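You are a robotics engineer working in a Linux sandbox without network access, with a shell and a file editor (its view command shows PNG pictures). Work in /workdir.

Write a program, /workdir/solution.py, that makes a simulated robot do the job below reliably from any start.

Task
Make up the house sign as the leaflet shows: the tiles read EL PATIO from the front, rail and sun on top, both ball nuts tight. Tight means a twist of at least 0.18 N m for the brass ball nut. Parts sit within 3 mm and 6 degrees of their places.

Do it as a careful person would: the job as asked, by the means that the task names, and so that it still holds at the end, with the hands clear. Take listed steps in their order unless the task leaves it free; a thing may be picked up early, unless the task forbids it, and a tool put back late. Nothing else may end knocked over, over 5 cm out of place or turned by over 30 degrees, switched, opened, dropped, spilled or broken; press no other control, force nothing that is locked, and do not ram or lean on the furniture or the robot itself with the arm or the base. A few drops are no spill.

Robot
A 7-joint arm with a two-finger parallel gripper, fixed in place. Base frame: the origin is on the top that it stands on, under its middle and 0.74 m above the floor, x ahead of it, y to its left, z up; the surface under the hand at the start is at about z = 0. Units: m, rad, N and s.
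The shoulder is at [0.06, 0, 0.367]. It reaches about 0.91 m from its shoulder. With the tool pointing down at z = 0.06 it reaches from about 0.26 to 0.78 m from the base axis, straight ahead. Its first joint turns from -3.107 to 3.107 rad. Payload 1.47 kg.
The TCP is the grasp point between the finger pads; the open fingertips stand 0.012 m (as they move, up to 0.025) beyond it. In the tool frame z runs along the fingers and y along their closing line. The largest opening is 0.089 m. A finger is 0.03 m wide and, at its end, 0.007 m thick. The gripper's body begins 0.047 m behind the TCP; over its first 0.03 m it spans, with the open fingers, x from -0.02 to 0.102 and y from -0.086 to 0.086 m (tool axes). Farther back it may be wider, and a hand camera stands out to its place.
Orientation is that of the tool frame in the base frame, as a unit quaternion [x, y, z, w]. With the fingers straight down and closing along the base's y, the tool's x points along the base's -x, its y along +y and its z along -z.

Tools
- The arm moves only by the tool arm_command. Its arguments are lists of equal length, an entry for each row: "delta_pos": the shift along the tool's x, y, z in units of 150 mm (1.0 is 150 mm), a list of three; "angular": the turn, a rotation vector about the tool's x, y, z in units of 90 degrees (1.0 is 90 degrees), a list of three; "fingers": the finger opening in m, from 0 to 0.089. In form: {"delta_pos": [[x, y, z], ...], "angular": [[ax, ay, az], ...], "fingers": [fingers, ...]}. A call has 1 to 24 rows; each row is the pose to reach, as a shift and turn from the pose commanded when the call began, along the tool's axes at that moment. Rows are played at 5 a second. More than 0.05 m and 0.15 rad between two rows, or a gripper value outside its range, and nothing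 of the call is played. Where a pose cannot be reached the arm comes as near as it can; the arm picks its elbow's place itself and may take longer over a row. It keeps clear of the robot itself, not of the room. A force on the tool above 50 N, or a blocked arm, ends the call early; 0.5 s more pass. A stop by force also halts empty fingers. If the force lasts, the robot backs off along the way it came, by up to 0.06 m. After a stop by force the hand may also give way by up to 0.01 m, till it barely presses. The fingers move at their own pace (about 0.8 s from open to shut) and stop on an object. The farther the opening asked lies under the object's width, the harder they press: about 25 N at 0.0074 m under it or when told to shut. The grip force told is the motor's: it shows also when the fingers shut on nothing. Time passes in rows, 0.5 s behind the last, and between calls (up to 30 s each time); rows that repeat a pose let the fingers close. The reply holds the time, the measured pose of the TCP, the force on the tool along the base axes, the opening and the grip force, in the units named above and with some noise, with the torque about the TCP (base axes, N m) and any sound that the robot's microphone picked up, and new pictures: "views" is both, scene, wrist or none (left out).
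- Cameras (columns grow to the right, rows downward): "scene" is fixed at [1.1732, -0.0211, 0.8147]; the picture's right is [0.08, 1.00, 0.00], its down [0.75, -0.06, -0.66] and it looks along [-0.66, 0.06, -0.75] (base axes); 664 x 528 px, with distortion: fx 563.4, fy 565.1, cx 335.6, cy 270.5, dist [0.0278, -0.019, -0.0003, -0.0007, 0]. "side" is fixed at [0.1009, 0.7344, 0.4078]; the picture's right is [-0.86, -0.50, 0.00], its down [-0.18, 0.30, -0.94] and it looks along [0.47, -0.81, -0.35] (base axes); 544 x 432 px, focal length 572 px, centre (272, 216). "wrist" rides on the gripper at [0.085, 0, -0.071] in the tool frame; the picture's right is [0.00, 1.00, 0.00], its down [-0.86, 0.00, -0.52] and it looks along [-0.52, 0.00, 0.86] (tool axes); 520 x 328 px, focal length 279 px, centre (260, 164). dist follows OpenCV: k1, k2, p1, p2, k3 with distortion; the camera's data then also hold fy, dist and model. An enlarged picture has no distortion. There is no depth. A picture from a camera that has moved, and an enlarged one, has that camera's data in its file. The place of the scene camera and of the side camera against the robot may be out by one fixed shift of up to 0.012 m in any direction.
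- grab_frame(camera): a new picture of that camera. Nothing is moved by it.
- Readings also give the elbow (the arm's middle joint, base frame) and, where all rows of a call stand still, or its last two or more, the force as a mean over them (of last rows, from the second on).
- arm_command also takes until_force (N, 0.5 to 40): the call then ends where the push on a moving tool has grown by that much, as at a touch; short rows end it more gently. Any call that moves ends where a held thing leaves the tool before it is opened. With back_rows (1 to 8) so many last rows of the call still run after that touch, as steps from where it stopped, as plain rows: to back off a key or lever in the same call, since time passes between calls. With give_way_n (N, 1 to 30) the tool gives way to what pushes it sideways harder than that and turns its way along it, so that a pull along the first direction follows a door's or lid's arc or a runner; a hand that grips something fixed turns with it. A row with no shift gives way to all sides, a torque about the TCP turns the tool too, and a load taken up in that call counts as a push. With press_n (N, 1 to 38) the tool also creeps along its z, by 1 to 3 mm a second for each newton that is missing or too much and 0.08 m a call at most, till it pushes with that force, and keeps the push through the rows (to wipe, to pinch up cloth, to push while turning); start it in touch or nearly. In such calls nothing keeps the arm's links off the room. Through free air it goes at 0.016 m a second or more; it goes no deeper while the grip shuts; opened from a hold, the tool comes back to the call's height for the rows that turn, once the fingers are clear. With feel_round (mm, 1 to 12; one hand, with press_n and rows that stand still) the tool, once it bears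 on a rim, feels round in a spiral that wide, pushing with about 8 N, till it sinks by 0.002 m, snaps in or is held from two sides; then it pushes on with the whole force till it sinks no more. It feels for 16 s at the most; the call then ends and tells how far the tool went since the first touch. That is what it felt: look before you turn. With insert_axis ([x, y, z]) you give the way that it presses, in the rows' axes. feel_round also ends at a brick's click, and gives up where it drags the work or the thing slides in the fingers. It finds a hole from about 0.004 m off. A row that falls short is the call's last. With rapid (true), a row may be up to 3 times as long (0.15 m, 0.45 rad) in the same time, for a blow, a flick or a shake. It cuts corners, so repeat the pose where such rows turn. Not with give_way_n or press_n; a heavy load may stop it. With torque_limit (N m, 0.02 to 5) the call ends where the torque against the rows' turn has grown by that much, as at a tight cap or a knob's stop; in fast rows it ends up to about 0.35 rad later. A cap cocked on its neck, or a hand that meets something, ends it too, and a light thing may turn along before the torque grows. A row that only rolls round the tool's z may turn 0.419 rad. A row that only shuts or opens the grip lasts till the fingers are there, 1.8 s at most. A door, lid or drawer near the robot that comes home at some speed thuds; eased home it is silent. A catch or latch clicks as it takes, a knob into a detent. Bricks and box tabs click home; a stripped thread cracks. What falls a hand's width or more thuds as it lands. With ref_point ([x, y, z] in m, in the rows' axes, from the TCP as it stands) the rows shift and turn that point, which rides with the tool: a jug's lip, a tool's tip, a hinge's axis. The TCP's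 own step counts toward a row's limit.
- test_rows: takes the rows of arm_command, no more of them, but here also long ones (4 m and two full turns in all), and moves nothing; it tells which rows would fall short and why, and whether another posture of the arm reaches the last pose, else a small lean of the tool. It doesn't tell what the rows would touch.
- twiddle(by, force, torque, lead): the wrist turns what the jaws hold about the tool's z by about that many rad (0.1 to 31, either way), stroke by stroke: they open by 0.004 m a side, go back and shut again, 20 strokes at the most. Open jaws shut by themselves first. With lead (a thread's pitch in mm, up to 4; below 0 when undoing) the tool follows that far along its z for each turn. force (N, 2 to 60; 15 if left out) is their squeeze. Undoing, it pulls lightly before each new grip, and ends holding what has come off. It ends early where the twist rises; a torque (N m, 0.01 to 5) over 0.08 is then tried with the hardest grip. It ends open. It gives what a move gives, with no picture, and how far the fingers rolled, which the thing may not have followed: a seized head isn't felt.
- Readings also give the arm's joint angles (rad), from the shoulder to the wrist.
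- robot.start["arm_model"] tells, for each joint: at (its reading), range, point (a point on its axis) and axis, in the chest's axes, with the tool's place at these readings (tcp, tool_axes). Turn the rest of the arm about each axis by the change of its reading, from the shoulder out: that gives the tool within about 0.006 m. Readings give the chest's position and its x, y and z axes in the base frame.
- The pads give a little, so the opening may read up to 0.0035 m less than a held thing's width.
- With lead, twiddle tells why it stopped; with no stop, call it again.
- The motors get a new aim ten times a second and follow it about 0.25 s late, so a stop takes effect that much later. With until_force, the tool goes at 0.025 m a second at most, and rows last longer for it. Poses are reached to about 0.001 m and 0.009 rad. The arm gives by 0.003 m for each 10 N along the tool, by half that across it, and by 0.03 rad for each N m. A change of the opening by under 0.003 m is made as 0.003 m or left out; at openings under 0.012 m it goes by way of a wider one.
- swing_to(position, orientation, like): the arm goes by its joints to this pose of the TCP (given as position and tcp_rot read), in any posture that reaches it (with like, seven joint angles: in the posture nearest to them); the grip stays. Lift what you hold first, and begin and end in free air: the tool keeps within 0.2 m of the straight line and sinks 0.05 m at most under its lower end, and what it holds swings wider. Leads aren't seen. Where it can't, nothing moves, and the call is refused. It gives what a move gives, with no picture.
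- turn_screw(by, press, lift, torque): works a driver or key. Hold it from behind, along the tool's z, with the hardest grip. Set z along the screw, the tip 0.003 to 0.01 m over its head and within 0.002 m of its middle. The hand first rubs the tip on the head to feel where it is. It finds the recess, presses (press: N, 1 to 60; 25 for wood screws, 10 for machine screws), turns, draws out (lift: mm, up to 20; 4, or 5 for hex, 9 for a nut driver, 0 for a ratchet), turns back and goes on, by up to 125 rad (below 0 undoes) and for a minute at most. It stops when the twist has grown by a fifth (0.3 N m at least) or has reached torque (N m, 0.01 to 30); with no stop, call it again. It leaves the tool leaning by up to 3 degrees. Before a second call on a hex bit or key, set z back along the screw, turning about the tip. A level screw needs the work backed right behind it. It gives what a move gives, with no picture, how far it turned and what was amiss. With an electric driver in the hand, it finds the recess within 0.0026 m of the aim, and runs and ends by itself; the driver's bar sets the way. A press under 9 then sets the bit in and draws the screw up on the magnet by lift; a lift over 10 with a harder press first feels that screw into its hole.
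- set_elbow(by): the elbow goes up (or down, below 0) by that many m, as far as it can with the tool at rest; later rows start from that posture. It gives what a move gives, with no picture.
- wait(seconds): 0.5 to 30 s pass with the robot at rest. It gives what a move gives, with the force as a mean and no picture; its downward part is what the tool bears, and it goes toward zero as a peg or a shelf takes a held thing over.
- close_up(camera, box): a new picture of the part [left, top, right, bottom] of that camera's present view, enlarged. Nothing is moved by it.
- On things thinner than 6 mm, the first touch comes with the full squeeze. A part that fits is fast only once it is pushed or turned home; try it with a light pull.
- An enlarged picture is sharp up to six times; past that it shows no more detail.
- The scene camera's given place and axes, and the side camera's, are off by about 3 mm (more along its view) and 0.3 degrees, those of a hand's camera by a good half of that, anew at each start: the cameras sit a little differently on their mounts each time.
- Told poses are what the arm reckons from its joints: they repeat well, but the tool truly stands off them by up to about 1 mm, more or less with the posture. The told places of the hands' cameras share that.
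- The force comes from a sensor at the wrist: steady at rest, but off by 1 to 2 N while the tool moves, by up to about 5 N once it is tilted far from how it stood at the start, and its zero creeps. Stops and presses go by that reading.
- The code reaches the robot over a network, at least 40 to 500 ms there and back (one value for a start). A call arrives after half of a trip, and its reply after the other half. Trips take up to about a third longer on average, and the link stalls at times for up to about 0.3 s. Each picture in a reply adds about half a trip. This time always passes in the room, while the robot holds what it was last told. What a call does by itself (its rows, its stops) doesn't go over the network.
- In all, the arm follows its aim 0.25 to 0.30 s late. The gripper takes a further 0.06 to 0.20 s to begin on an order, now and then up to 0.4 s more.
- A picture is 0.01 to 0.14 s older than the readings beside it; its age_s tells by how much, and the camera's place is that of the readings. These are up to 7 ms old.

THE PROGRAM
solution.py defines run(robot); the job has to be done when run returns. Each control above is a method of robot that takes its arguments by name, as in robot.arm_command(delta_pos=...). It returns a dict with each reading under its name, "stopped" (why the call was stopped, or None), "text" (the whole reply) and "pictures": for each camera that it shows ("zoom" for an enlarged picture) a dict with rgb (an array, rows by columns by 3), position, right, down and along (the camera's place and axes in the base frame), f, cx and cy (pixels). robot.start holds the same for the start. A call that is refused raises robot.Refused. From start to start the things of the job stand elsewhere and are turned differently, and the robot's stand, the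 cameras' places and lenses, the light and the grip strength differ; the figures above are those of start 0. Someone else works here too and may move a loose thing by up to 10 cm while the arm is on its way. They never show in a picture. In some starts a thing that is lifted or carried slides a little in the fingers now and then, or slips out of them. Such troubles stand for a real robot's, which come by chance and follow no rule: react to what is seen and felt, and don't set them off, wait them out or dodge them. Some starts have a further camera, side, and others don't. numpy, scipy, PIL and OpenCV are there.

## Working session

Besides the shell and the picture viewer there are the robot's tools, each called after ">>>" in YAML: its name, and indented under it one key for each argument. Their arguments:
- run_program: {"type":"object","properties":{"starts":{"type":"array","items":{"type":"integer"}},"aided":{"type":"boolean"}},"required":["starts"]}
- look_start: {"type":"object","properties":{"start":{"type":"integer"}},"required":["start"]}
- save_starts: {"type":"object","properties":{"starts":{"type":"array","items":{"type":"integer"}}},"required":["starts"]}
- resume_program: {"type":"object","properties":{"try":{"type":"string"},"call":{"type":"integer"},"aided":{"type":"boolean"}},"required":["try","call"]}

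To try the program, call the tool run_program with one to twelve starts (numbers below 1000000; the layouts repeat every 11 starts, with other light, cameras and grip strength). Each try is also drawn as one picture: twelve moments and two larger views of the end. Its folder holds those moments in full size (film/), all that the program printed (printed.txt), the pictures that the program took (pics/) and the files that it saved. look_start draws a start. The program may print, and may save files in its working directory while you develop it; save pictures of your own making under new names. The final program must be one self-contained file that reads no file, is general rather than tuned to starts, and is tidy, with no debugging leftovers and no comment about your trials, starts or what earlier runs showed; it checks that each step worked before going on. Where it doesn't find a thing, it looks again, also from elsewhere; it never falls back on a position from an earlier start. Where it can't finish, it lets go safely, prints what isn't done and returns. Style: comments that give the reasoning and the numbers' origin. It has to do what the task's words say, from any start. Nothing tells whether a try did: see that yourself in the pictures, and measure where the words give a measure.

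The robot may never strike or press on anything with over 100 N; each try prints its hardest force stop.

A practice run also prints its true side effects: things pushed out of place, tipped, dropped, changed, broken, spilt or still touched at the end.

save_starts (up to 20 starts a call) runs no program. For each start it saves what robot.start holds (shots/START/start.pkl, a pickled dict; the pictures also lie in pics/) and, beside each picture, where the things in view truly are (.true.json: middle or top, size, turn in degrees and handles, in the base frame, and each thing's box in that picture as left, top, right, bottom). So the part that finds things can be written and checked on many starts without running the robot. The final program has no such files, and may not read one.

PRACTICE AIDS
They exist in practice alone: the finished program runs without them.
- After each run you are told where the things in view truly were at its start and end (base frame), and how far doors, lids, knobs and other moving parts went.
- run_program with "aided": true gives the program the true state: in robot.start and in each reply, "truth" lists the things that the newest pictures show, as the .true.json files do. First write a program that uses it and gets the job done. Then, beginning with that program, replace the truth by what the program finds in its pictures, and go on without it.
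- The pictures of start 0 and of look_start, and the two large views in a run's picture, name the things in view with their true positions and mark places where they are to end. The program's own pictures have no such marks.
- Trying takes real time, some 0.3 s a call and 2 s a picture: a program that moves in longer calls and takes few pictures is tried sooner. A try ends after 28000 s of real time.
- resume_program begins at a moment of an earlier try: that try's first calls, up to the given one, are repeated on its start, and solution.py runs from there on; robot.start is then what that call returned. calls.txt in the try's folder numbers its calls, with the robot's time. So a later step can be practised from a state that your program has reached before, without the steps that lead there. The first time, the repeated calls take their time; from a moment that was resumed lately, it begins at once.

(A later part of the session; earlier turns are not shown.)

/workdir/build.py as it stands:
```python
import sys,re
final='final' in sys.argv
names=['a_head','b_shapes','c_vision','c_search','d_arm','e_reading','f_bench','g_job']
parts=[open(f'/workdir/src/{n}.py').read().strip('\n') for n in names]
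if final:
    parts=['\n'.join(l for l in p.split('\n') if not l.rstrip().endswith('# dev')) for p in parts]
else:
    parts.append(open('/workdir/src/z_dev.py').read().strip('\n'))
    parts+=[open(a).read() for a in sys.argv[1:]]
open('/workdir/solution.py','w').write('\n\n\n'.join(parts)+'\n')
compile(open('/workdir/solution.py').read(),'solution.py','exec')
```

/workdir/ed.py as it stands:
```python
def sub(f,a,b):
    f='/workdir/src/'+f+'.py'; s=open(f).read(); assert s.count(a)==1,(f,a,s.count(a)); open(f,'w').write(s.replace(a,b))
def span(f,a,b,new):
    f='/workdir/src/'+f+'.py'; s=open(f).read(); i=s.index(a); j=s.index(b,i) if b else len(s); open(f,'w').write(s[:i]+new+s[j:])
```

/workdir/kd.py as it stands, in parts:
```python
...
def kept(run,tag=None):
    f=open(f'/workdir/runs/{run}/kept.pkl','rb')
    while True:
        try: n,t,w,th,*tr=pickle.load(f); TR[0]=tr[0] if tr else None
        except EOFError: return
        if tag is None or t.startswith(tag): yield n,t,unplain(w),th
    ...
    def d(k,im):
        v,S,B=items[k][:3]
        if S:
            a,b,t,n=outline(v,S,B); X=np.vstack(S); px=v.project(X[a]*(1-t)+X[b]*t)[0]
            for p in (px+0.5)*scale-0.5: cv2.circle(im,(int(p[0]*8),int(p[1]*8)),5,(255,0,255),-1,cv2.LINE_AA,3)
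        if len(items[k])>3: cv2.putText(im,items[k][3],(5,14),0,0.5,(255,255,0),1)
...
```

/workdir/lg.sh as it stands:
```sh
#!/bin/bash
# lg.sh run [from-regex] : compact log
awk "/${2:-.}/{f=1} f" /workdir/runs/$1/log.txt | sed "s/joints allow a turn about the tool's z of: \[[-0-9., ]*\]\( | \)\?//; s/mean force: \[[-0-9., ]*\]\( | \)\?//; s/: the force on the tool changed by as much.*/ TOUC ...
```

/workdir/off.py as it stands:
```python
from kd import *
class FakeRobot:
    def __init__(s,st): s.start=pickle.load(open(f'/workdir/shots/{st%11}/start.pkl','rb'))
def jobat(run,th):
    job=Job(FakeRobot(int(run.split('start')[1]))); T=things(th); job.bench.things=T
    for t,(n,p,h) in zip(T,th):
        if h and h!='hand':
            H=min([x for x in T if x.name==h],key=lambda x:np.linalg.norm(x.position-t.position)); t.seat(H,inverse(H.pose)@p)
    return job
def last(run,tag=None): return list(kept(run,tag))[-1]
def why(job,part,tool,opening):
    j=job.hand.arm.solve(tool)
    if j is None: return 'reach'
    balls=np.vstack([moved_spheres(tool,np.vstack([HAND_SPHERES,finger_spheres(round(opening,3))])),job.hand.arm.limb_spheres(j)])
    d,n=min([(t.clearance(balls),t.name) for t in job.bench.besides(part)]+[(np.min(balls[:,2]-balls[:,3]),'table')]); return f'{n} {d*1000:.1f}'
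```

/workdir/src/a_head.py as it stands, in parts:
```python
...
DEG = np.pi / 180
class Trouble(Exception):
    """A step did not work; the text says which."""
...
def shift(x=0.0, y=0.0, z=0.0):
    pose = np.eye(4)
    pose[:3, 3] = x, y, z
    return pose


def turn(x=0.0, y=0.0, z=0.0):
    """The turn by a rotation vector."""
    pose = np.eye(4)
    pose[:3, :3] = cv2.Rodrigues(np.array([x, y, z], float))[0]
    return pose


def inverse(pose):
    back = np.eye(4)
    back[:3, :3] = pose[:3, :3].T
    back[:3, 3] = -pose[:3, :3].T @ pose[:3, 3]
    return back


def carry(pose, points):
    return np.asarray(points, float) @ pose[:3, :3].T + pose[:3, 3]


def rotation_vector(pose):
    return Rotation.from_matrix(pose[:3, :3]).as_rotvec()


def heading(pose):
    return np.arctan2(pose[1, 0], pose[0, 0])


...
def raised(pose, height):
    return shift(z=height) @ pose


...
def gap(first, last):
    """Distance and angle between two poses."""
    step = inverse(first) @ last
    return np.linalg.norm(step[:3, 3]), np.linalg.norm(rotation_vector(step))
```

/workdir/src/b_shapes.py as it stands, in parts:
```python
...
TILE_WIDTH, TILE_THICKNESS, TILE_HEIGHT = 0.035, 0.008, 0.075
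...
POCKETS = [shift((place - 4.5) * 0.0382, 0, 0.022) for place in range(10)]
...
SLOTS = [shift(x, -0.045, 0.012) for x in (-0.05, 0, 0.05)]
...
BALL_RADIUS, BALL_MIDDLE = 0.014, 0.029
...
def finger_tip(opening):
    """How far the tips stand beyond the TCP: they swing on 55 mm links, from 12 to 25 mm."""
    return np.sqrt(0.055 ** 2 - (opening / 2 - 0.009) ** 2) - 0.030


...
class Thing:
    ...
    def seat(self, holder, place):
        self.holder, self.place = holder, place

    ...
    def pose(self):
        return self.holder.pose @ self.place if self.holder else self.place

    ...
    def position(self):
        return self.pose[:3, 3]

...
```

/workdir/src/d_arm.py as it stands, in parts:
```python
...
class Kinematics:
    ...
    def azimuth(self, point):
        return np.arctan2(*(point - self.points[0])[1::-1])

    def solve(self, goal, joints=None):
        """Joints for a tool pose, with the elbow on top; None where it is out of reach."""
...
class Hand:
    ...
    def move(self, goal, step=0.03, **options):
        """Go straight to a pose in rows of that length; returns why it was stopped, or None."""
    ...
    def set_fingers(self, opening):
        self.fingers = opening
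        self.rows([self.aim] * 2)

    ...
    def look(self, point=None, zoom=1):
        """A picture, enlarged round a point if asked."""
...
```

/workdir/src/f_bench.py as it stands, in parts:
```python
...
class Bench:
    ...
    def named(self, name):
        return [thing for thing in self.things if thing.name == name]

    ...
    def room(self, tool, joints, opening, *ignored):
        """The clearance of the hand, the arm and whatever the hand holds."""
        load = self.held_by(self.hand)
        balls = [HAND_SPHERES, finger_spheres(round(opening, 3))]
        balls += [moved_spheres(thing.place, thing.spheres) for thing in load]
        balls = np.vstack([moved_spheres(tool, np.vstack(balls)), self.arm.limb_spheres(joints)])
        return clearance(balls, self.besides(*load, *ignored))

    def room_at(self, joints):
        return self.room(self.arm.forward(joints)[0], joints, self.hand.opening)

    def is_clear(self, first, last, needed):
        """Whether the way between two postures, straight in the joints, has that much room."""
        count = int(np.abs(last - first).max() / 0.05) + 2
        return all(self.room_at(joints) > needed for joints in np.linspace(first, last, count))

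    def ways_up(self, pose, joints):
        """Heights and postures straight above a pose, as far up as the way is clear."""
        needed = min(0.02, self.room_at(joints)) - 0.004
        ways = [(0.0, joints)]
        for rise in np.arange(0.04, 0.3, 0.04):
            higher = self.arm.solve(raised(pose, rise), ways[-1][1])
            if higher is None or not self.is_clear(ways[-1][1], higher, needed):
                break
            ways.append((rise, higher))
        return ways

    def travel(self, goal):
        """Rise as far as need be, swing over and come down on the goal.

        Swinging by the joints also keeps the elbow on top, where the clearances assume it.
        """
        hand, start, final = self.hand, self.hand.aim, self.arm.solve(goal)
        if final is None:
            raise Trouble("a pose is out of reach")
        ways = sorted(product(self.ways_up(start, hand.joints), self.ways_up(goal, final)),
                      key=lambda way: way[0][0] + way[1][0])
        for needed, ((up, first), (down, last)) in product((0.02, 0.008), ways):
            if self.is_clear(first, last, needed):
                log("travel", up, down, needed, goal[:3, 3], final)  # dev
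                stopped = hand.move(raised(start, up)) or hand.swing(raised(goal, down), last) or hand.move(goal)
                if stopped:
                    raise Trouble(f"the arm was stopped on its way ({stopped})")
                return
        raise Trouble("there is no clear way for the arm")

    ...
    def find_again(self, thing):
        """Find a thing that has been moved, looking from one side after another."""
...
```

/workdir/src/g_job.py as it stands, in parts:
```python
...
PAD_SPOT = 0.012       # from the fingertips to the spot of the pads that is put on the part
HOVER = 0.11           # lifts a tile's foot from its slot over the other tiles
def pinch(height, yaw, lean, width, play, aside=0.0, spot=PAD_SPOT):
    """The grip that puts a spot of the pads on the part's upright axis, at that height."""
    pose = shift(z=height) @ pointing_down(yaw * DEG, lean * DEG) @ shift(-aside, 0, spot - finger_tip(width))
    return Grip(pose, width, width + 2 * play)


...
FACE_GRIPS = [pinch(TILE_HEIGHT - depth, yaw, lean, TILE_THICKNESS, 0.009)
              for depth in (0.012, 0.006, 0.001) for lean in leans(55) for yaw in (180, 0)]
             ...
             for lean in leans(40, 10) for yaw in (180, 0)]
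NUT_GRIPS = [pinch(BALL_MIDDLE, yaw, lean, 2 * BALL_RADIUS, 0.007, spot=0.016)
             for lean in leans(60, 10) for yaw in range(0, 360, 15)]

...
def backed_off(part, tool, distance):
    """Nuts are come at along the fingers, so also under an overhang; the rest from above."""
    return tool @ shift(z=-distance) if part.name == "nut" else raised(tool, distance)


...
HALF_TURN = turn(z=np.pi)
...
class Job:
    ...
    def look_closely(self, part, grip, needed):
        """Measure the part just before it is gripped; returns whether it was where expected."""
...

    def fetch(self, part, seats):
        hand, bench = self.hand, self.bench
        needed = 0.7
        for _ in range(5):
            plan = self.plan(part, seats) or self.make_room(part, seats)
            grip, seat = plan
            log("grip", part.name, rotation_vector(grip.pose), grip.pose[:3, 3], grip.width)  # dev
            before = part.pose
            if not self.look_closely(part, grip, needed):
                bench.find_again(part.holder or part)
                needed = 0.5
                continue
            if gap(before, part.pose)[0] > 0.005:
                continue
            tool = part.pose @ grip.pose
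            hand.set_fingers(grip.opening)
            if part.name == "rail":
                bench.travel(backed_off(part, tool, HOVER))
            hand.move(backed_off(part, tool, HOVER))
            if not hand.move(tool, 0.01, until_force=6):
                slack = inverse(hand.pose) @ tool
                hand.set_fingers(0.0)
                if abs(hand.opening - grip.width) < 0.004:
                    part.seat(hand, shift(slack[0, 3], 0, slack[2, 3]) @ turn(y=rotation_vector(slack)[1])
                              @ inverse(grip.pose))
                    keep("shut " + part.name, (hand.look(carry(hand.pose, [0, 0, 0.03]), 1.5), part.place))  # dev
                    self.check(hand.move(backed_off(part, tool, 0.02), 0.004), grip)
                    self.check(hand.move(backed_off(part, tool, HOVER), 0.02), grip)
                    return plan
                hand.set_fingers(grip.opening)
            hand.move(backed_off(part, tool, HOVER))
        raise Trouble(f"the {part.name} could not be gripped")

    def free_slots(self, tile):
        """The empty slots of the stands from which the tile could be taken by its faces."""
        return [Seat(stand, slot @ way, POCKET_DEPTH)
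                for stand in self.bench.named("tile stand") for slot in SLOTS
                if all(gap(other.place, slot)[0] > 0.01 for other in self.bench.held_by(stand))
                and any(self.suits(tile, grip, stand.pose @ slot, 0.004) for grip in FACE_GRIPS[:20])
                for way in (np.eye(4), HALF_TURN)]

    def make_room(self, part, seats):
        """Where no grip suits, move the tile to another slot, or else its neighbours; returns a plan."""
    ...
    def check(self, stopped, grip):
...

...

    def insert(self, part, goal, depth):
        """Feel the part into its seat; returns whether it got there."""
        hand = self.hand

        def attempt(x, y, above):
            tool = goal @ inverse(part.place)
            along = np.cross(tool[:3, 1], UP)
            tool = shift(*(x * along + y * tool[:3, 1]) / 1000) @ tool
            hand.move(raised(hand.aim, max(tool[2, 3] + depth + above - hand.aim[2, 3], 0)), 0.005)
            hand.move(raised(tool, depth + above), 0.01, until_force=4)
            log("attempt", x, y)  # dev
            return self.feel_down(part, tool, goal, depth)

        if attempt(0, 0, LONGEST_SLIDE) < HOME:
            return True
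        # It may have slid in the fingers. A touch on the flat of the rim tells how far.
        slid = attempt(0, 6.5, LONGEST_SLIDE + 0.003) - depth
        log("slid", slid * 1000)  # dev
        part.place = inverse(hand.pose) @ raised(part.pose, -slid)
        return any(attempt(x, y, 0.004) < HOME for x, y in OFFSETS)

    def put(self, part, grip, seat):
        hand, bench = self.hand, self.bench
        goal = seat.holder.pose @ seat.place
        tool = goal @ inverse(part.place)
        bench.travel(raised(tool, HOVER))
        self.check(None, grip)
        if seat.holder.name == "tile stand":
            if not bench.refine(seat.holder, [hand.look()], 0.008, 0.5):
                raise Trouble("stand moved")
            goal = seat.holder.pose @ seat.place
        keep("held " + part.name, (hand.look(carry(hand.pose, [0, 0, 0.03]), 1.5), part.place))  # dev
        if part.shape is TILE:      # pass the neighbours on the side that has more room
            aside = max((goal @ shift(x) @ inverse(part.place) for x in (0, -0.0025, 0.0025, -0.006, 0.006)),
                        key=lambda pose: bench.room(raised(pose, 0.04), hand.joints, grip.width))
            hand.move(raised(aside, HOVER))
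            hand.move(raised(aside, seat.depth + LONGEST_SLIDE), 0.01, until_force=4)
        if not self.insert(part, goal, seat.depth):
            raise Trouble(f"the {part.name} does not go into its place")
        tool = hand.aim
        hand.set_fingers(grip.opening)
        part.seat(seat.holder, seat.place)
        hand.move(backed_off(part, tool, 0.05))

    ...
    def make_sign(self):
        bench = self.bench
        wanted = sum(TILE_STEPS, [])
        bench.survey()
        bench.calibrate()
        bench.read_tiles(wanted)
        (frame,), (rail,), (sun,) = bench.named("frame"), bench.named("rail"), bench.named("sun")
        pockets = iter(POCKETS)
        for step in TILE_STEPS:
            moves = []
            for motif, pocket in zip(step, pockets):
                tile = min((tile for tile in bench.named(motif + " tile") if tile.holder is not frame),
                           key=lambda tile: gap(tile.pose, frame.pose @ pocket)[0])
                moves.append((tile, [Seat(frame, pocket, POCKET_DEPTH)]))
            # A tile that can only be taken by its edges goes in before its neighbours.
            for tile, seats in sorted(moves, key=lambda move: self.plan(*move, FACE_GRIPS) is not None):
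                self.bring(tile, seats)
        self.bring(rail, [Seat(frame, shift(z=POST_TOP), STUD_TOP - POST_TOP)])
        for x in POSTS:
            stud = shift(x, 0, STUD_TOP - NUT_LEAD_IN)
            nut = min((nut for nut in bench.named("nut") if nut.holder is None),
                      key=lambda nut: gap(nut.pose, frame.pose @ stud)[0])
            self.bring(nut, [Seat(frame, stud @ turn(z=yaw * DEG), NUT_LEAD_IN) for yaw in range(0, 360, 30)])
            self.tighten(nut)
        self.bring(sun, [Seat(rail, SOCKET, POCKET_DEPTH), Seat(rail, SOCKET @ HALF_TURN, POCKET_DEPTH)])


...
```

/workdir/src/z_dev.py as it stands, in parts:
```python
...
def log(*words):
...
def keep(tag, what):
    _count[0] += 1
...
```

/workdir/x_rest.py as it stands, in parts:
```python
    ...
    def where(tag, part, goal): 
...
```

```bash
cd /workdir && cat > t_L.py <<'E'
from off import *
np.set_printoptions(precision=3,suppress=True,linewidth=200)
for run in ['011_start26','011_start27','011_start24','011_start30']:
    K=[k for k in kept(run,'face')]; job=jobat(run,K[-1][3]); b=job.bench; arm=job.hand.arm
    st=b.named('tile stand'); far=max(st,key=lambda s:s.position[0])
    print(run,'far stand',far.position,heading(far.pose)/DEG, 'j1',arm.points[0])
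    tiles=b.named('tile')
    names=dict(zip(['L','A','O','lem1','I'],[min(tiles,key=lambda t:gap(t.pose,far.pose@s)[0]) for s in SLOTS]))
    for n in ['L','A','O']:
      t=names[n]; print(' ',n,t.position,'dist',np.linalg.norm(t.position[:2]-arm.points[0,:2]),'az',arm.azimuth(t.position)/DEG)
      if run[-2:] not in('26','27') and n!='O': continue
      for low in (0.65,0.5):
        arm.lowest[3]=low
        for roll in (0,2,4,6,8):
          ok=[]
          for depth in (0.012,0.006):
            for yaw in (180,0):
              for lean in range(-60,61,5):
                g=pinch(TILE_HEIGHT-depth,yaw,lean,0.008,0.009)
                tool=t.pose@shift(z=.06)@turn(x=-roll*DEG)@shift(z=-.06)@g.pose
                r=[why(job,t,raised(tool,h),0.026) for h in (0,0.03,0.11)]
                good=[x!='reach' and float(x.split()[-1])>1.2 for x in r]
                if good[0] and good[1]: ok.append(f"{depth*1000:.0f}/{yaw}/{lean}{'' if good[2] else '*'}")
          print('    low',low,'roll',roll,' '.join(ok[:14]))
          if len(ok)>10: break
E
time python3 t_L.py
```

```text
011_start26 far stand [ 0.735 -0.296  0.   ] 99.54044617500338 j1 [0.06  0.    0.367]
  L [ 0.788 -0.338  0.012] dist 0.8021960376068948 az -24.893674367466744
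    low 0.65 roll 0 
    low 0.65 roll 2 
    low 0.65 roll 4 6/180/50
    low 0.65 roll 6 12/180/40 12/180/45 6/180/40 6/180/45 6/180/50
    low 0.65 roll 8 12/180/35 12/180/40 12/180/45 6/180/30 6/180/35 6/180/40 6/180/45 6/180/50 6/0/-30
    low 0.5 roll 0 
    low 0.5 roll 2 6/180/50
    low 0.5 roll 4 12/180/40 12/180/45 6/180/40 6/180/45 6/180/50
    low 0.5 roll 6 12/180/35 12/180/40 12/180/45 6/180/35 6/180/40 6/180/45 6/180/50
    low 0.5 roll 8 12/180/30 12/180/35 12/180/40 12/180/45 6/180/30 6/180/35 6/180/40 6/180/45 6/180/50 6/0/-30
  A [ 0.779 -0.288  0.012] dist 0.775021060540571 az -21.8435273450418
    low 0.65 roll 0 12/180/35 12/180/40 12/180/45 12/180/50 12/180/55 12/0/-55 12/0/-50 12/0/-45 12/0/-40 12/0/-35 6/180/35 6/180/40 6/180/45 6/180/50
    low 0.5 roll 0 12/180/30 12/180/35 12/180/40 12/180/45 12/180/50 12/180/55 12/0/-55 12/0/-50 12/0/-45 12/0/-40 12/0/-35 12/0/-30 6/180/30 6/180/35
  O [ 0.771 -0.239  0.012] dist 0.7501978444454901 az -18.581745330983
    low 0.65 roll 0 12/180/20 12/180/25 12/180/30 12/180/35 12/180/40 12/180/45 12/180/50 12/180/55 12/180/60 12/0/-60 12/0/-55 12/0/-50 12/0/-45 12/0/-40
    low 0.5 roll 0 12/180/15* 12/180/20 12/180/25 12/180/30 12/180/35 12/180/40 12/180/45 12/180/50 12/180/55 12/180/60 12/0/-60 12/0/-55 12/0/-50 12/0/-45
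011_start27 far stand [ 0.757 -0.255  0.   ] 102.00942927043778 j1 [ 0.06  -0.     0.367]
  L [ 0.812 -0.295  0.012] dist 0.8071641309714108 az -21.392857166734302
    low 0.65 roll 0 
    low 0.65 roll 2 
    low 0.65 roll 4 
    low 0.65 roll 6 
    low 0.65 roll 8 12/180/45 6/180/40 6/180/45 6/180/50
    low 0.5 roll 0 
    low 0.5 roll 2 
    low 0.5 roll 4 
    low 0.5 roll 6 12/180/45 6/180/40 6/180/45 6/180/50
    low 0.5 roll 8 12/180/35 12/180/40 12/180/45 6/180/35 6/180/40 6/180/45 6/180/50
  A [ 0.801 -0.246  0.012] dist 0.7807550284502937 az -18.32820730134308
    low 0.65 roll 0 6/180/50 6/180/55 6/0/-55 6/0/-50
    low 0.65 roll 2 12/180/40 12/180/45 12/180/50 12/180/55 12/0/-55 12/0/-50 12/0/-45 12/0/-40 6/180/35 6/180/40 6/180/45 6/180/50 6/180/55 6/180/60
    low 0.5 roll 0 12/180/40 12/180/45 12/180/50 12/180/55 12/0/-55 12/0/-50 12/0/-45 12/0/-40 6/180/40 6/180/45 6/180/50 6/180/55 6/180/60 6/0/-60
  O [ 0.791 -0.197  0.012] dist 0.7567317190220095 az -15.059098770058021
    low 0.65 roll 0 12/180/25 12/180/30 12/180/35 12/180/40 12/180/45 12/180/50 12/180/55 12/180/60 12/0/-60 12/0/-55 12/0/-50 12/0/-45 12/0/-40 12/0/-35
    low 0.5 roll 0 12/180/20 12/180/25 12/180/30 12/180/35 12/180/40 12/180/45 12/180/50 12/180/55 12/180/60 12/0/-60 12/0/-55 12/0/-50 12/0/-45 12/0/-40
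011_start24 far stand [ 0.748 -0.25   0.   ] 151.6668320298882 j1 [0.06  0.    0.367]
  L [ 0.814 -0.234  0.012] dist 0.7894664616461319 az -17.285183903307864
  A [ 0.77  -0.211  0.012] dist 0.7404551052523994 az -16.543751025452796
  O [ 0.726 -0.187  0.012] dist 0.6915853032884813 az -15.69737482324258
    low 0.65 roll 0 12/180/0 12/0/0 6/180/0 6/0/0
    low 0.65 roll 2 12/180/-5 12/180/0 6/180/0
    low 0.65 roll 4 12/180/-5 6/180/-5
    low 0.65 roll 6 
    low 0.65 roll 8 
    low 0.5 roll 0 12/180/0 12/0/0 6/180/0 6/0/0
    low 0.5 roll 2 12/180/-5 12/180/0 6/180/0
    low 0.5 roll 4 12/180/-5 6/180/-5
    low 0.5 roll 6 
    low 0.5 roll 8 
011_start30 far stand [ 0.654 -0.339  0.   ] 149.91920668548022 j1 [ 0.06  -0.     0.367]
  L [ 0.72  -0.325  0.012] dist 0.7360372913181188 az -26.22636255454628
  A [ 0.677 -0.3    0.012] dist 0.6861586204642303 az -25.945702992514967
  O [ 0.634 -0.275  0.012] dist 0.6362989947059777 az -25.62105029806721
    low 0.65 roll 0 12/180/-15 12/180/-10 12/180/-5 12/180/0 12/180/5 12/180/50 12/180/55 12/180/60 6/180/-15 6/180/-10 6/180/-5 6/180/0 6/180/5 6/180/10
    low 0.5 roll 0 12/180/-15 12/180/-10 12/180/-5 12/180/0 12/180/5 12/180/50 12/180/55 12/180/60 6/180/-15 6/180/-10 6/180/-5 6/180/0 6/180/5 6/180/10
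real	1m52.188s
user	1m52.285s
sys	0m0.068s
```

```bash
cd /workdir && ./lg.sh 011_start30 "grip flower" 230 | grep -v "^ *TEXT" | head -30; cat > t_tr.py <<'E'
from off import *
np.set_printoptions(precision=3,suppress=True,linewidth=200)
run='011_start30'
n,t,w,th=last(run,'shut flower'); job=jobat(run,th); b=job.bench; hand=job.hand
tile=[x for x,(n,p,h) in zip(b.things,th) if h=='hand'][0]
view,place=w; hand.pose=hand.aim=view.tool; tile.seat(hand,place)
hand.opening=0.008
hand.pose=hand.aim=raised(view.tool,HOVER); hand.joints=hand.arm.solve(hand.pose)
fr,=b.named('frame'); goal=raised(fr.pose@POCKETS[3]@inverse(place),HOVER); final=hand.arm.solve(goal)
print(hand.joints,final, b.room_at(hand.joints), b.room_at(final))
U=b.ways_up(hand.pose,hand.joints); D=b.ways_up(goal,final)
print([u[0] for u in U],[d[0] for d in D])
for u,f in U:
    print(u,f,[round(min(b.room_at(j) for j in np.linspace(f,l,30))*1000) for d,l in D])
for x in b.things: print(x.name,x.position,round(heading(x.pose)/DEG))
E
python3 t_tr.py
```

```text
grip flower tile [-0.    -2.618 -0.   ] [ 0.0064 -0.      0.0741] 0.008
  [111] arm_c t190.3 n2  [0.5117, -0.2286, 0.1474] F [-0.6, -0.1, -0.3] M [0.01, -0.08, 0.0] o 0.0883 q [-0.433, 0.354, -0.028, 2.18, -0.04, 0.525, 0.356] 
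travel 0.0 0.0 0.008 [0.2112 0.1508 0.1961] [ 1.2055 -0.4808 -0.0014  2.9221 -0.5168  1.0518  2.4523]
  [112] swing t194.5 n0  [0.211, 0.1504, 0.1961] F [-0.1, -0.2, -0.4] M [0.0, -0.02, 0.01] o 0.0883 q [1.162, -0.489, 0.042, 2.929, -0.494, 1.04, 2.429] 
refine tile stand 1.0 [0.2657 0.153  0.    ] 127.9347
top 1.0 [-0.4214 -0.3319]
  [115] arm_c t197.9 n2  [0.2111, 0.1504, 0.196] F [-0.1, -0.3, -0.5] M [0.0, -0.03, 0.02] o 0.0259 q [1.161, -0.485, 0.049, 2.927, -0.497, 1.042, 2.438] 
  [116] arm_c t198.8 n1  [0.2111, 0.1504, 0.196] F [-0.1, -0.3, -0.4] M [0.02, -0.02, 0.02] o 0.0259 q [1.161, -0.485, 0.049, 2.927, -0.497, 1.042, 2.438] 
  [117] arm_c t203.9 n11 {'until_force': 6} [0.2119, 0.1494, 0.0864] F [-0.1, -0.5, 0.0] M [0.06, -0.02, 0.04] o 0.0259 q [1.014, 0.044, 0.073, 2.904, -0.897, 0.63, 2.847] 
  [118] arm_c t205.4 n2  [0.2117, 0.1493, 0.0861] F [-0.4, -0.4, -0.5] M [0.03, -0.07, 0.04] o 0.008 q [1.014, 0.044, 0.073, 2.904, -0.899, 0.628, 2.848] 
   TRUE HELD flower tile [0.215, 0.145, 0.05] err [ 0.1  0.2 -0.9] yaw 128.0 128 tilt 0
  [121] arm_c t208.4 n5  [0.2113, 0.1494, 0.1059] F [0.0, 0.1, -0.8] M [-0.03, -0.01, -0.01] o 0.008 q [1.026, -0.068, 0.089, 2.93, -0.785, 0.682, 2.742] 
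  [122] arm_c t210.1 n5  [0.2106, 0.15, 0.1958] F [0.0, -0.3, -1.1] M [-0.02, -0.02, 0.01] o 0.008 q [1.147, -0.485, 0.063, 2.927, -0.489, 1.038, 2.431] 
Traceback (most recent call last):
  File "solution.py", line 1348, in run
    _run(_Robot(robot))
    ~~~~^^^^^^^^^^^^^^^
  File "solution.py", line 1279, in run
    Job(robot).make_sign()
    ~~~~~~~~~~~~~~~~~~~~^^
  File "solution.py", line 1267, in make_sign
    self.bring(tile, seats)
    ~~~~~~~~~~^^^^^^^^^^^^^
  File "solution.py", line 1230, in bring
    self.put(part, *self.fetch(part, seats))
    ~~~~~~~~^^^^^^^^^^^^^^^^^^^^^^^^^^^^^^^^
  File "solution.py", line 1210, in put
    bench.travel(raised(tool, HOVER))
    ~~~~~~~~~~~~^^^^^^^^^^^^^^^^^^^^^
  File "solution.py", line 860, in travel
[ 1.203 -0.483 -0.001  2.925 -0.52   1.048  2.454] [-0.514  0.035 -0.001  2.535 -1.142  0.147  1.373] 0.00893606268014227 0.03
[0.0, np.float64(0.04)] [0.0, np.float64(0.04), np.float64(0.08), np.float64(0.12), np.float64(0.16), np.float64(0.2), np.float64(0.24000000000000002), np.float64(0.27999999999999997)]
0.0 [ 1.203 -0.483 -0.001  2.925 -0.52   1.048  2.454] [9, 9, 9, 9, 9, 9, 9, 9]
0.04 [ 1.226 -0.606  0.002  2.875 -0.468  1.208  2.38 ] [8, 8, 8, 8, 8, 8, 8, 8]
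plinth [0. 0. 0.] 0
leaflet [ 0.261 -0.376  0.   ] 134
frame [ 0.445 -0.162  0.   ] 135
rail [ 0.57  -0.083  0.   ] 134
tile stand [ 0.654 -0.339  0.   ] 150
L tile [ 0.513 -0.229  0.022] 135
A tile [ 0.677 -0.3    0.012] 150
O tile [ 0.634 -0.275  0.012] 150
lemon tile [ 0.567 -0.283  0.022] 135
I tile [ 0.61  -0.365  0.012] 150
tile stand [0.266 0.153 0.   ] 128
P tile [0.332 0.141 0.012] 128
lemon tile [0.301 0.181 0.012] 128
E tile [ 0.54  -0.256  0.022] 135
T tile [0.246 0.106 0.012] 128
flower tile [0.215 0.147 0.122] 128
sun stand [ 0.228 -0.101  0.   ] 152
sun [ 0.228 -0.101  0.012] 152
nut [0.189 0.053 0.   ] 0
nut [ 0.481 -0.515  0.   ] 0
```

```bash
cd /workdir && cat > e1.py <<'E'
from ed import *
span('f_bench','    def is_clear(','    def travel(','''    def is_clear(self, first, last, needed):
        """Whether the way between two postures, straight in the joints, has that much room.

        From an end that is itself tighter, the room need only grow step by step.
        """
        count = int(np.abs(last - first).max() / 0.05) + 2
        growth = 0.001 * np.arange(count) - 0.003
        least = np.minimum(self.room_at(first) + growth, self.room_at(last) + growth[::-1]).clip(max=needed)
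        return all(self.room_at(joints) > need for joints, need in zip(np.linspace(first, last, count), least))

    def ways_up(self, pose, joints):
        """Heights and postures straight above a pose, as far up as the way is clear."""
        needed = min(0.02, self.room_at(joints)) - 0.004
        ways = [(0.0, joints)]
        for rise in np.arange(0.04, 0.3, 0.04):
            joints = self.arm.solve(raised(pose, rise), joints)
            if joints is None or self.room_at(joints) < needed:
                break
            ways.append((rise, joints))
        return ways

''')
sub('g_job','''NUT_GRIPS = [pinch(BALL_MIDDLE, yaw, lean, 2 * BALL_RADIUS, 0.007, spot=0.016)
             for lean in leans(60, 10) for yaw in range(0, 360, 15)]''','''NUT_GRIPS = [pinch(BALL_MIDDLE, yaw, lean, 2 * BALL_RADIUS, 0.007, spot=spot)
             for lean in leans(60, 10) for spot in (0.016, 0.010) for yaw in range(0, 360, 15)]''')
sub('g_job','''            # A tile that can only be taken by its edges goes in before its neighbours.
            for tile, seats in sorted(moves, key=lambda move: self.plan(*move, FACE_GRIPS) is not None):
                self.bring(tile, seats)
''','''            # A tile that can only be taken by its edges goes in before its neighbours, but
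            # after the others, whose slots it may need.
            awkward = np.array([self.plan(*move, FACE_GRIPS) is None for move in moves])
            beside = np.convolve(awkward, [1, 0, 1])[1:-1] > 0
            for index in np.argsort(np.where(awkward, 1, 2 * beside), kind="stable"):
                self.bring(*moves[index])
''')
span('g_job','    def fetch(','    def free_slots(','''    def fetch(self, part, seats):
        hand, bench = self.hand, self.bench
        needed = 0.7
        for _ in range(5):
            plan = self.plan(part, seats) or self.make_room(part, seats)
            grip, seat = plan
            log("grip", part.name, rotation_vector(grip.pose), grip.pose[:3, 3], grip.width)  # dev
            before = part.pose
            if not self.look_closely(part, grip, needed):
                bench.find_again(part.holder or part)
                needed = 0.5
            elif gap(before, part.pose)[0] < 0.005 and self.lift(part, grip):
                return plan
        raise Trouble(f"the {part.name} could not be gripped")

    def lift(self, part, grip):
        """Grip the part and raise it; where that fails, leave it standing and return False."""
        hand, tool = self.hand, part.pose @ grip.pose
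        hand.set_fingers(grip.opening)
        if part.name == "rail":
            self.bench.travel(backed_off(part, tool, HOVER))
        hand.move(backed_off(part, tool, HOVER))
        if not hand.move(tool, 0.01, until_force=6):
            slack = inverse(hand.pose) @ tool
            hand.set_fingers(0.0)
            width = hand.opening
            if abs(width - grip.width) < 0.004:
                place = shift(slack[0, 3], 0, slack[2, 3]) @ turn(y=rotation_vector(slack)[1]) @ inverse(grip.pose)
                keep("shut " + part.name, (hand.look(carry(hand.pose, [0, 0, 0.03]), 1.5), place))  # dev
                if not hand.move(backed_off(part, tool, 0.02), 0.004) and abs(hand.opening - width) < 0.0015:
                    part.seat(hand, place)
                    self.check(hand.move(backed_off(part, tool, HOVER), 0.02), grip)
                    return True
                log("lagged", hand.opening, width)  # dev
                if hand.opening > width / 2:       # it hangs by the very tips
                    hand.move(tool, 0.002, until_force=3)
            hand.set_fingers(grip.opening)
        hand.move(backed_off(part, tool, HOVER))
        return False

''')
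sub('g_job','''            hand.move(raised(hand.aim, max(tool[2, 3] + depth + above - hand.aim[2, 3], 0)), 0.005)
''','''            self.check(hand.move(raised(hand.aim, max(tool[2, 3] + depth + above - hand.aim[2, 3], 0.003)), 0.005), grip)
''')
sub('g_job','def insert(self, part, goal, depth):','def insert(self, part, grip, goal, depth):')
sub('g_job','self.insert(part, goal, seat.depth)','self.insert(part, grip, goal, seat.depth)')
E
python3 e1.py && python3 build.py && cat > t_p4.py <<'E'
from off import *
import time,sys
def desc(p):
    if p is None: return 'NONE'
    g=p[0]; z=g.pose[:3,2]; return f"{'E' if g.width>0.03 else ''}{np.arcsin(np.hypot(*z[:2]))/DEG*np.sign(z@(g.pose[:3,0]*[1,1,0])):.0f}/{(g.pose@shift(z=finger_tip(g.width)-PAD_SPOT))[2,3]*1000:.0f}"
for run in sys.argv[1:]:
    K=[k for k in kept(run,'face')]; job=jobat(run,K[-1][3]); b=job.bench; tiles=b.named('tile')
    st=b.named('tile stand'); far=max(st,key=lambda s:s.position[0]); near=min(st,key=lambda s:s.position[0])
    for S,N in ((far,['L','A','O','lemon','I']),(near,['P','lemon','E','T','flower'])):
        for s,n in zip(SLOTS,N): min(tiles,key=lambda t:gap(t.pose,S.pose@s)[0]).name=n+' tile'
    out=[]; t0=time.time()
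    def bring(part,seats):
        p=job.plan(part,seats) or job.make_room(part,seats)
        out.append(part.name.replace(' tile','')+('>park' if p[1].holder.name=='tile stand' else '')+' '+desc(p)); part.seat(p[1].holder,p[1].place)
    job.bring=bring; job.tighten=lambda nut:None; b.survey=b.calibrate=lambda:None; b.read_tiles=lambda w:None
    try: job.make_sign()
    except Trouble as e: out.append(str(e))
    print(run[4:],round(time.time()-t0),', '.join(out),flush=True)
E
python3 t_p4.py 011_start26 011_start27 & python3 t_p4.py 011_start24 011_start37; wait
```

```text
start24 6 lemon 10/63, E 0/63, L 20/63, flower 0/63, P 0/63, A 10/63, T 0/63, I 0/63, O 0/63, lemon 0/63, rail 0/16, nut 0/25, nut 20/31, sun 0/38
start26 19 lemon 0/63, A>park 35/63, L E30/63, E 0/63, flower 20/63, P 0/63, A 0/63, T 20/63, I 0/63, O 20/63, lemon 0/63, rail 0/16, nut 0/25, nut -30/26, sun 0/38
start37 24 lemon 0/63, A>park 35/63, L E30/63, E 0/63, flower 20/63, P 0/63, A 0/63, T 20/63, I 0/63, O 20/63, lemon 0/63, rail 0/16, nut 0/25, nut -30/31, sun 0/38
start27 55 lemon 5/63, there is no way to grip the L tile
```

```bash
cd /workdir && cat > t_L2.py <<'E'
from off import *
np.set_printoptions(precision=3,suppress=True,linewidth=200)
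run='011_start27'
K=[k for k in kept(run,'face')]; job=jobat(run,K[-1][3]); b=job.bench; arm=job.hand.arm; tiles=b.named('tile'); fr,=b.named('frame')
st=b.named('tile stand'); far=max(st,key=lambda s:s.position[0]); near=min(st,key=lambda s:s.position[0])
T={}
for S,N in ((far,['L','A','O','lem1','I']),(near,['P','lem2','E','T','fl'])):
    for s,n in zip(SLOTS,N): T[n]=min(tiles,key=lambda t:gap(t.pose,S.pose@s)[0]); T[n].name=n
print({n:round(gap(T[n].pose,fr.pose@POCKETS[0])[0],3) for n in('lem1','lem2')})
for which in ('lem1','lem2'):
  old=T[which].holder,T[which].place; T[which].seat(fr,POCKETS[0]); slot=old[0].pose@old[1]
  for low in (0.65,0.55):
    arm.lowest[3]=low
    for depth in (0.012,0.006,0.001):
      for yaw,lean in [(180,40),(180,45),(180,50),(180,55),(0,-45),(0,-50)]:
        g=pinch(TILE_HEIGHT-depth,yaw,lean,0.008,0.009)
        a=[why(job,T['A'],raised(T['A'].pose@g.pose,h),0.026) for h in (0,0.11)]
        if 'reach' in a: continue
        print(which,low,depth,yaw,lean,a,[[why(job,T['A'],raised(slot@w@g.pose,h),0.026) for h in (0,0.11)] for w in (np.eye(4),HALF_TURN)])
  T[which].seat(*old)
arm.lowest[3]=0.65
T['A'].seat(fr,POCKETS[5]); T['lem1'].seat(fr,POCKETS[0])
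for lean in range(20,50,5):
  for yaw,s in ((90,1),(-90,-1),(90,-1),(-90,1)):
    g=pinch(TILE_HEIGHT-0.012,yaw,s*lean,TILE_WIDTH,0.006)
    a=[why(job,T['L'],raised(p@g.pose,h),0.047) for p in (T['L'].pose,fr.pose@POCKETS[2]) for h in (0,0.11)]
    if a[0]!='reach': print(yaw,s*lean,a)
E
python3 t_L2.py
```

```text
{'lem1': np.float64(0.112), 'lem2': np.float64(0.46)}
lem1 0.65 0.006 180 50 ['O 9.1', 'E 30.0'] [['frame -14.2', 'E 30.0'], ['reach', 'reach']]
lem1 0.65 0.006 180 55 ['O 7.7', 'E 30.0'] [['frame -12.6', 'E 30.0'], ['reach', 'reach']]
lem1 0.65 0.006 0 -50 ['O 9.1', 'E 30.0'] [['frame -14.2', 'E 30.0'], ['reach', 'reach']]
lem1 0.65 0.001 180 45 ['O 12.3', 'E 30.0'] [['frame -9.4', 'E 30.0'], ['reach', 'reach']]
lem1 0.65 0.001 180 50 ['O 10.6', 'E 30.0'] [['frame -14.2', 'E 30.0'], ['reach', 'reach']]
lem1 0.65 0.001 180 55 ['O 9.5', 'E 30.0'] [['frame -12.6', 'E 30.0'], ['reach', 'reach']]
lem1 0.65 0.001 0 -45 ['O 12.3', 'E 30.0'] [['frame -9.4', 'E 30.0'], ['reach', 'reach']]
lem1 0.65 0.001 0 -50 ['O 10.6', 'E 30.0'] [['frame -14.2', 'E 30.0'], ['reach', 'reach']]
lem1 0.55 0.012 180 40 ['O 9.5', 'E 30.0'] [['frame -9.0', 'E 30.0'], ['reach', 'reach']]
lem1 0.55 0.012 180 45 ['O 8.7', 'E 30.0'] [['frame -12.1', 'E 30.0'], ['reach', 'reach']]
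lem1 0.55 0.012 180 50 ['O 5.8', 'E 30.0'] [['frame -14.2', 'E 30.0'], ['reach', 'reach']]
lem1 0.55 0.012 180 55 ['O 2.7', 'E 30.0'] [['frame -12.6', 'E 30.0'], ['reach', 'reach']]
lem1 0.55 0.012 0 -45 ['O 8.7', 'E 30.0'] [['frame -12.1', 'E 30.0'], ['reach', 'reach']]
lem1 0.55 0.012 0 -50 ['O 5.8', 'E 30.0'] [['frame -14.2', 'E 30.0'], ['reach', 'reach']]
lem1 0.55 0.006 180 40 ['O 11.1', 'E 30.0'] [['frame -7.2', 'E 30.0'], ['reach', 'reach']]
lem1 0.55 0.006 180 45 ['O 9.8', 'E 30.0'] [['frame -12.1', 'E 30.0'], ['reach', 'reach']]
lem1 0.55 0.006 180 50 ['O 9.1', 'E 30.0'] [['frame -14.2', 'E 30.0'], ['reach', 'reach']]
lem1 0.55 0.006 180 55 ['O 7.7', 'E 30.0'] [['frame -12.6', 'E 30.0'], ['reach', 'reach']]
lem1 0.55 0.006 0 -45 ['O 9.8', 'E 30.0'] [['frame -12.1', 'E 30.0'], ['reach', 'reach']]
lem1 0.55 0.006 0 -50 ['O 9.1', 'E 30.0'] [['frame -14.2', 'E 30.0'], ['reach', 'reach']]
lem1 0.55 0.001 180 40 ['O 14.3', 'E 30.0'] [['frame -3.3', 'E 30.0'], ['reach', 'reach']]
lem1 0.55 0.001 180 45 ['O 12.3', 'E 30.0'] [['frame -9.4', 'E 30.0'], ['reach', 'reach']]
lem1 0.55 0.001 180 50 ['O 10.6', 'E 30.0'] [['frame -14.2', 'E 30.0'], ['reach', 'reach']]
lem1 0.55 0.001 180 55 ['O 9.5', 'E 30.0'] [['frame -12.6', 'E 30.0'], ['reach', 'reach']]
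lem1 0.55 0.001 0 -45 ['O 12.3', 'E 30.0'] [['frame -9.4', 'E 30.0'], ['reach', 'reach']]
lem1 0.55 0.001 0 -50 ['O 10.6', 'E 30.0'] [['frame -14.2', 'E 30.0'], ['reach', 'reach']]
lem2 0.65 0.006 180 50 ['O 9.1', 'E 30.0'] [['reach', 'plinth 25.2'], ['frame 3.2', 'E 30.0']]
lem2 0.65 0.006 180 55 ['O 7.7', 'E 30.0'] [['reach', 'plinth 23.9'], ['frame 0.6', 'E 30.0']]
lem2 0.65 0.006 0 -50 ['O 9.1', 'E 30.0'] [['E 9.1', 'plinth 25.2'], ['frame 3.2', 'E 30.0']]
lem2 0.65 0.001 180 45 ['O 12.3', 'E 30.0'] [['E 12.3', 'plinth 28.4'], ['frame 8.4', 'E 30.0']]
lem2 0.65 0.001 180 50 ['O 10.6', 'E 30.0'] [['E 10.6', 'plinth 24.4'], ['frame 5.8', 'E 30.0']]
lem2 0.65 0.001 180 55 ['O 9.5', 'E 30.0'] [['reach', 'plinth 22.1'], ['frame 1.9', 'E 30.0']]
lem2 0.65 0.001 0 -45 ['O 12.3', 'E 30.0'] [['E 12.3', 'plinth 28.3'], ['frame 8.4', 'E 30.0']]
lem2 0.65 0.001 0 -50 ['O 10.6', 'E 30.0'] [['E 10.6', 'plinth 24.4'], ['frame 5.8', 'E 30.0']]
lem2 0.55 0.012 180 40 ['O 9.5', 'E 30.0'] [['E 9.5', 'E 30.0'], ['frame 9.1', 'E 30.0']]
lem2 0.55 0.012 180 45 ['O 8.7', 'E 30.0'] [['E 8.7', 'plinth 29.1'], ['frame 5.1', 'E 30.0']]
lem2 0.55 0.012 180 50 ['O 5.8', 'E 30.0'] [['reach', 'plinth 26.7'], ['frame 1.9', 'E 30.0']]
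lem2 0.55 0.012 180 55 ['O 2.7', 'E 30.0'] [['reach', 'plinth 26.7'], ['frame 0.6', 'E 30.0']]
lem2 0.55 0.012 0 -45 ['O 8.7', 'E 30.0'] [['E 8.7', 'plinth 29.1'], ['frame 5.1', 'E 30.0']]
lem2 0.55 0.012 0 -50 ['O 5.8', 'E 30.0'] [['E 5.8', 'plinth 26.8'], ['frame 1.9', 'E 30.0']]
lem2 0.55 0.006 180 40 ['O 11.1', 'E 30.0'] [['E 11.1', 'E 30.0'], ['frame 9.6', 'E 30.0']]
lem2 0.55 0.006 180 45 ['O 9.8', 'E 30.0'] [['E 9.8', 'plinth 28.4'], ['frame 7.8', 'E 30.0']]
lem2 0.55 0.006 180 50 ['O 9.1', 'E 30.0'] [['reach', 'plinth 25.2'], ['frame 3.2', 'E 30.0']]
lem2 0.55 0.006 180 55 ['O 7.7', 'E 30.0'] [['reach', 'plinth 23.9'], ['frame 0.6', 'E 30.0']]
lem2 0.55 0.006 0 -45 ['O 9.8', 'E 30.0'] [['E 9.8', 'plinth 28.4'], ['frame 7.8', 'E 30.0']]
lem2 0.55 0.006 0 -50 ['O 9.1', 'E 30.0'] [['E 9.1', 'plinth 25.2'], ['frame 3.2', 'E 30.0']]
lem2 0.55 0.001 180 40 ['O 14.3', 'E 30.0'] [['E 14.3', 'E 30.0'], ['frame 9.7', 'E 30.0']]
lem2 0.55 0.001 180 45 ['O 12.3', 'E 30.0'] [['E 12.3', 'plinth 28.4'], ['frame 8.4', 'E 30.0']]
lem2 0.55 0.001 180 50 ['O 10.6', 'E 30.0'] [['E 10.6', 'plinth 24.4'], ['frame 5.8', 'E 30.0']]
lem2 0.55 0.001 180 55 ['O 9.5', 'E 30.0'] [['reach', 'plinth 22.1'], ['frame 1.9', 'E 30.0']]
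lem2 0.55 0.001 0 -45 ['O 12.3', 'E 30.0'] [['E 12.3', 'plinth 28.3'], ['frame 8.4', 'E 30.0']]
lem2 0.55 0.001 0 -50 ['O 10.6', 'E 30.0'] [['E 10.6', 'plinth 24.4'], ['frame 5.8', 'E 30.0']]
90 -30 ['A 30.0', 'A 30.0', 'lem1 21.6', 'A 30.0']
-90 30 ['A 30.0', 'A 30.0', 'lem1 21.6', 'A 30.0']
90 -35 ['A 30.0', 'A 30.0', 'lem1 21.4', 'A 30.0']
-90 35 ['A 30.0', 'A 30.0', 'lem1 21.4', 'A 30.0']
90 -40 ['I 29.9', 'A 30.0', 'lem1 21.2', 'A 30.0']
-90 40 ['I 29.9', 'A 30.0', 'lem1 21.2', 'A 30.0']
90 -45 ['I 25.5', 'A 30.0', 'lem1 21.1', 'A 30.0']
-90 45 ['I 25.5', 'A 30.0', 'lem1 21.1', 'A 30.0']
```

```bash
cd /workdir && cat > e2.py <<'E'
from ed import *
sub('g_job','''                tile = min((tile for tile in bench.named(motif + " tile") if tile.holder is not frame),
                           key=lambda tile: gap(tile.pose, frame.pose @ pocket)[0])
''','''                # Of two alike the nearer goes first, which frees a slot within easy reach.
                tile = min((tile for tile in bench.named(motif + " tile") if tile.holder is not frame),
                           key=lambda tile: np.linalg.norm(tile.position))
''')
E
python3 e2.py && python3 build.py && (python3 t_p4.py 011_start2{2,3,4,5,6,7} & python3 t_p4.py 011_start{28,29,30,31,32}; wait)
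```

```text
start22 2 lemon 0/63, E 0/63, L 25/63, flower 0/63, P 5/63, A 15/63, T 0/63, I 0/63, O 5/63, lemon 10/63, rail 0/16, nut 0/25, nut -10/25, sun 0/38
start28 4 lemon 0/63, E 0/63, L 15/63, flower 5/63, P 0/63, A 5/63, T 15/63, I 5/63, O 0/63, lemon 15/63, rail 0/16, nut 0/25, nut -20/25, sun -20/38
start23 3 lemon 0/63, E 0/63, L 5/63, flower 0/63, P 0/63, A 0/63, T 0/63, I 0/63, O 0/63, lemon 0/63, rail 0/16, nut 0/25, nut -20/25, sun 0/38
start29 3 lemon 0/63, E 0/63, L 20/63, flower 0/63, P 0/63, A 5/63, T 0/63, I 0/63, O 0/63, lemon 5/63, rail 0/16, nut 0/25, nut -20/25, sun 0/38
start24 5 lemon 0/63, E 0/63, L 20/63, flower 0/63, P 0/63, A 10/63, T 0/63, I 0/63, O 0/63, lemon 10/63, rail 0/16, nut 0/25, nut 20/31, sun 0/38
start30 5 lemon 0/63, E 0/63, L 5/63, flower 30/63, P 0/63, A 0/63, T 20/63, I 0/63, O 0/63, lemon 0/63, rail 0/16, nut -10/31, nut -20/25, sun -20/38
start31 2 lemon 0/63, E 0/63, L 25/63, flower 15/63, P 0/63, A 15/63, T 5/63, I 0/63, O 0/63, lemon 10/63, rail 0/16, nut 0/25, nut -10/25, sun 0/38
start32 1 lemon 0/63, E 0/63, L 25/63, flower 10/63, P 0/63, A 10/63, T 0/63, I 0/63, O 0/63, lemon 15/63, rail 0/16, nut 0/25, nut 0/25, sun -10/38
start25 8 lemon 0/63, E 0/63, L 10/63, flower 0/63, P 0/63, A 0/63, T 0/63, I 0/63, O 5/63, lemon 0/63, rail 0/16, nut 0/25, nut -40/31, sun 0/38
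start26 15 lemon 0/63, A>park 35/63, L E30/63, E 0/63, flower 20/63, P 0/63, A 0/63, T 20/63, I 0/63, O 20/63, lemon 0/63, rail 0/16, nut 0/25, nut -30/26, sun 0/38
start27 15 lemon 0/63, A>park -50/69, L E30/63, E 0/63, flower 5/63, P 5/63, A 0/63, T 0/63, I 5/69, O 25/63, lemon 5/63, rail 0/16, nut 0/25, nut -10/25, sun 0/38
```

```bash
cd /workdir && grep -h -B2 "^twiddled" runs/011_start{22,29}/log.txt | grep -v '^--' | sed "s/joints allow a turn about the tool's z of//" | cut -c1-330 | head -24; grep -h "^twiddled" runs/01*/log.txt | awk '{printf "%s ", $NF} END {print ""}' | tr -d ']'
```

```text
  [332] twidd t625.7 n0 {'by': 31.0, 'lead': 1.0, 'torque': 0.25} [0.6607, -0.1657, 0.1487] F [0.1, -0.1, -0.2] M [-0.01, 0.02, 0.03] o 0.0411 q [0.206, 0.829, -0.632, 1.527, 0.578, 0.962, 2.461] 
     TEXT mean force: [0.23, -0.18, -0.25] | fingers rolled: 21.118 | strokes: 7
twiddled [ 0.1477 -0.3334  3.0723]
  [333] twidd t688.3 n0 {'by': 31.0, 'lead': 1.0, 'torque': 0.25} [0.6597, -0.1655, 0.1465] F [0.3, 0.0, -0.1] M [-0.02, 0.06, 0.02] o 0.0411 q [0.218, 0.838, -0.649, 1.531, 0.592, 0.963, 2.808] 
     TEXT mean force: [0.39, 0.19, -0.13] | fingers rolled: 16.057 | strokes: 6
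twiddled [ 0.9959 -0.8995  5.2723]
  [334] twidd t710.3 n0 {'by': 31.0, 'lead': 1.0, 'torque': 0.25} [0.66, -0.1659, 0.147] F [0.3, -0.2, -0.3] M [0.02, 0.04, 0.03] o 0.0411 q [-0.262, 0.719, -0.012, 1.548, 0.021, 0.869, -0.274] the twist at the wrist rose to the torque asked for
     TEXT mean force: [0.36, -0.02, -0.16] | fingers rolled: 0.541 | strokes: 2 | stopped: the twist at the wrist rose to the torque asked for
twiddled [ 0.5009 -0.97    4.7723]
  [335] twidd t722.3 n0 {'by': 31.0, 'lead': 1.0, 'torque': 0.25} [0.6601, -0.1656, 0.1469] F [0.2, -0.2, -0.3] M [0.02, 0.03, 0.02] o 0.0411 q [-0.253, 0.717, -0.024, 1.548, 0.031, 0.869, -0.22] the twist at the wrist rose to the torque asked for
     TEXT mean force: [0.34, -0.11, -0.3] | fingers rolled: 0.017 | strokes: 2 | stopped: the twist at the wrist rose to the torque asked for
twiddled [ 0.6425 -0.6872  4.8723]
  [367] twidd t835.6 n0 {'by': 31.0, 'lead': 1.0, 'torque': 0.25} [0.3723, 0.1232, 0.1491] F [0.3, -0.1, 0.0] M [-0.01, 0.06, 0.04] o 0.0411 q [0.047, -0.077, 0.339, 2.733, 0.07, 0.475, 2.69] 
     TEXT mean force: [0.36, -0.18, 0.15] | fingers rolled: 20.42 | strokes: 7
twiddled [ 0.3605 -0.1788  2.6723]
  [368] twidd t896.5 n0 {'by': 31.0, 'lead': 1.0, 'torque': 0.25} [0.3717, 0.1228, 0.148] F [0.5, -0.3, 0.1] M [0.02, 0.08, 0.03] o 0.0411 q [0.031, -0.077, 0.354, 2.738, 0.058, 0.468, 2.704] 
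     TEXT mean force: [0.34, -0.23, -0.09] | fingers rolled: 15.708 | strokes: 6
twiddled [ 0.5016 -0.886   3.7723]
  [369] twidd t919.9 n0 {'by': 31.0, 'lead': 1.0, 'torque': 0.25} [0.3716, 0.1231, 0.1478] F [0.5, -0.6, 0.0] M [0.06, 0.08, 0.02] o 0.0411 q [0.159, -0.072, 0.225, 2.737, 0.019, 0.468, 0.532] the twist at the wrist rose to the torque asked for
     TEXT mean force: [0.51, -0.39, 0.01] | fingers rolled: 1.902 | strokes: 3 | stopped: the twist at the wrist rose to the torque asked for
twiddled [ 0.7845 -0.7447  3.9723]
  [370] twidd t931.4 n0 {'by': 31.0, 'lead': 1.0, 'torque': 0.25} [0.3716, 0.1231, 0.1477] F [0.3, -0.5, 0.2] M [0.06, 0.06, 0.03] o 0.0411 q [0.159, -0.072, 0.225, 2.737, 0.017, 0.468, 0.539] the twist at the wrist rose to the torque asked for
     TEXT mean force: [0.43, -0.37, 0.24] | fingers rolled: 0.017 | strokes: 2 | stopped: the twist at the wrist rose to the torque asked for
twiddled [ 0.7845 -0.7447  4.0723]
1.6723 3.3723 3.4723 3.4723 2.2723 5.6723 6.4723 6.5723 3.5723 6.6723 6.3723 6.3723 2.8723 5.4723 4.5723 4.5723 3.8723 6.4723 6.9723 6.9723 3.8734 7.8003 9.8068 10.7545 3.0723 5.2723 4.7723 4.8723 2.6723 3.7723 3.9723 4.0723 4.3723 7.0723 7.1723 7.2723 2.8723 5.0723 5.3723 5.4723 2.3723 5.3723 5.4723 5.4723 3.3723 5.1723 5.3723 5.4723 -0.8277 1.7723 2.8723 2.7723 1.7723 3.8723 4.2723 4.5723 3.0723 5.9723 6.9723 7.0723 2.7723 5.9723 6.1723 6.2723 3.2723 6.4723 6.5723 6.6723 1.6723 2.4723 3.5723 3.8723 3.3723 5.8723 5.8723 7.0723 
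```

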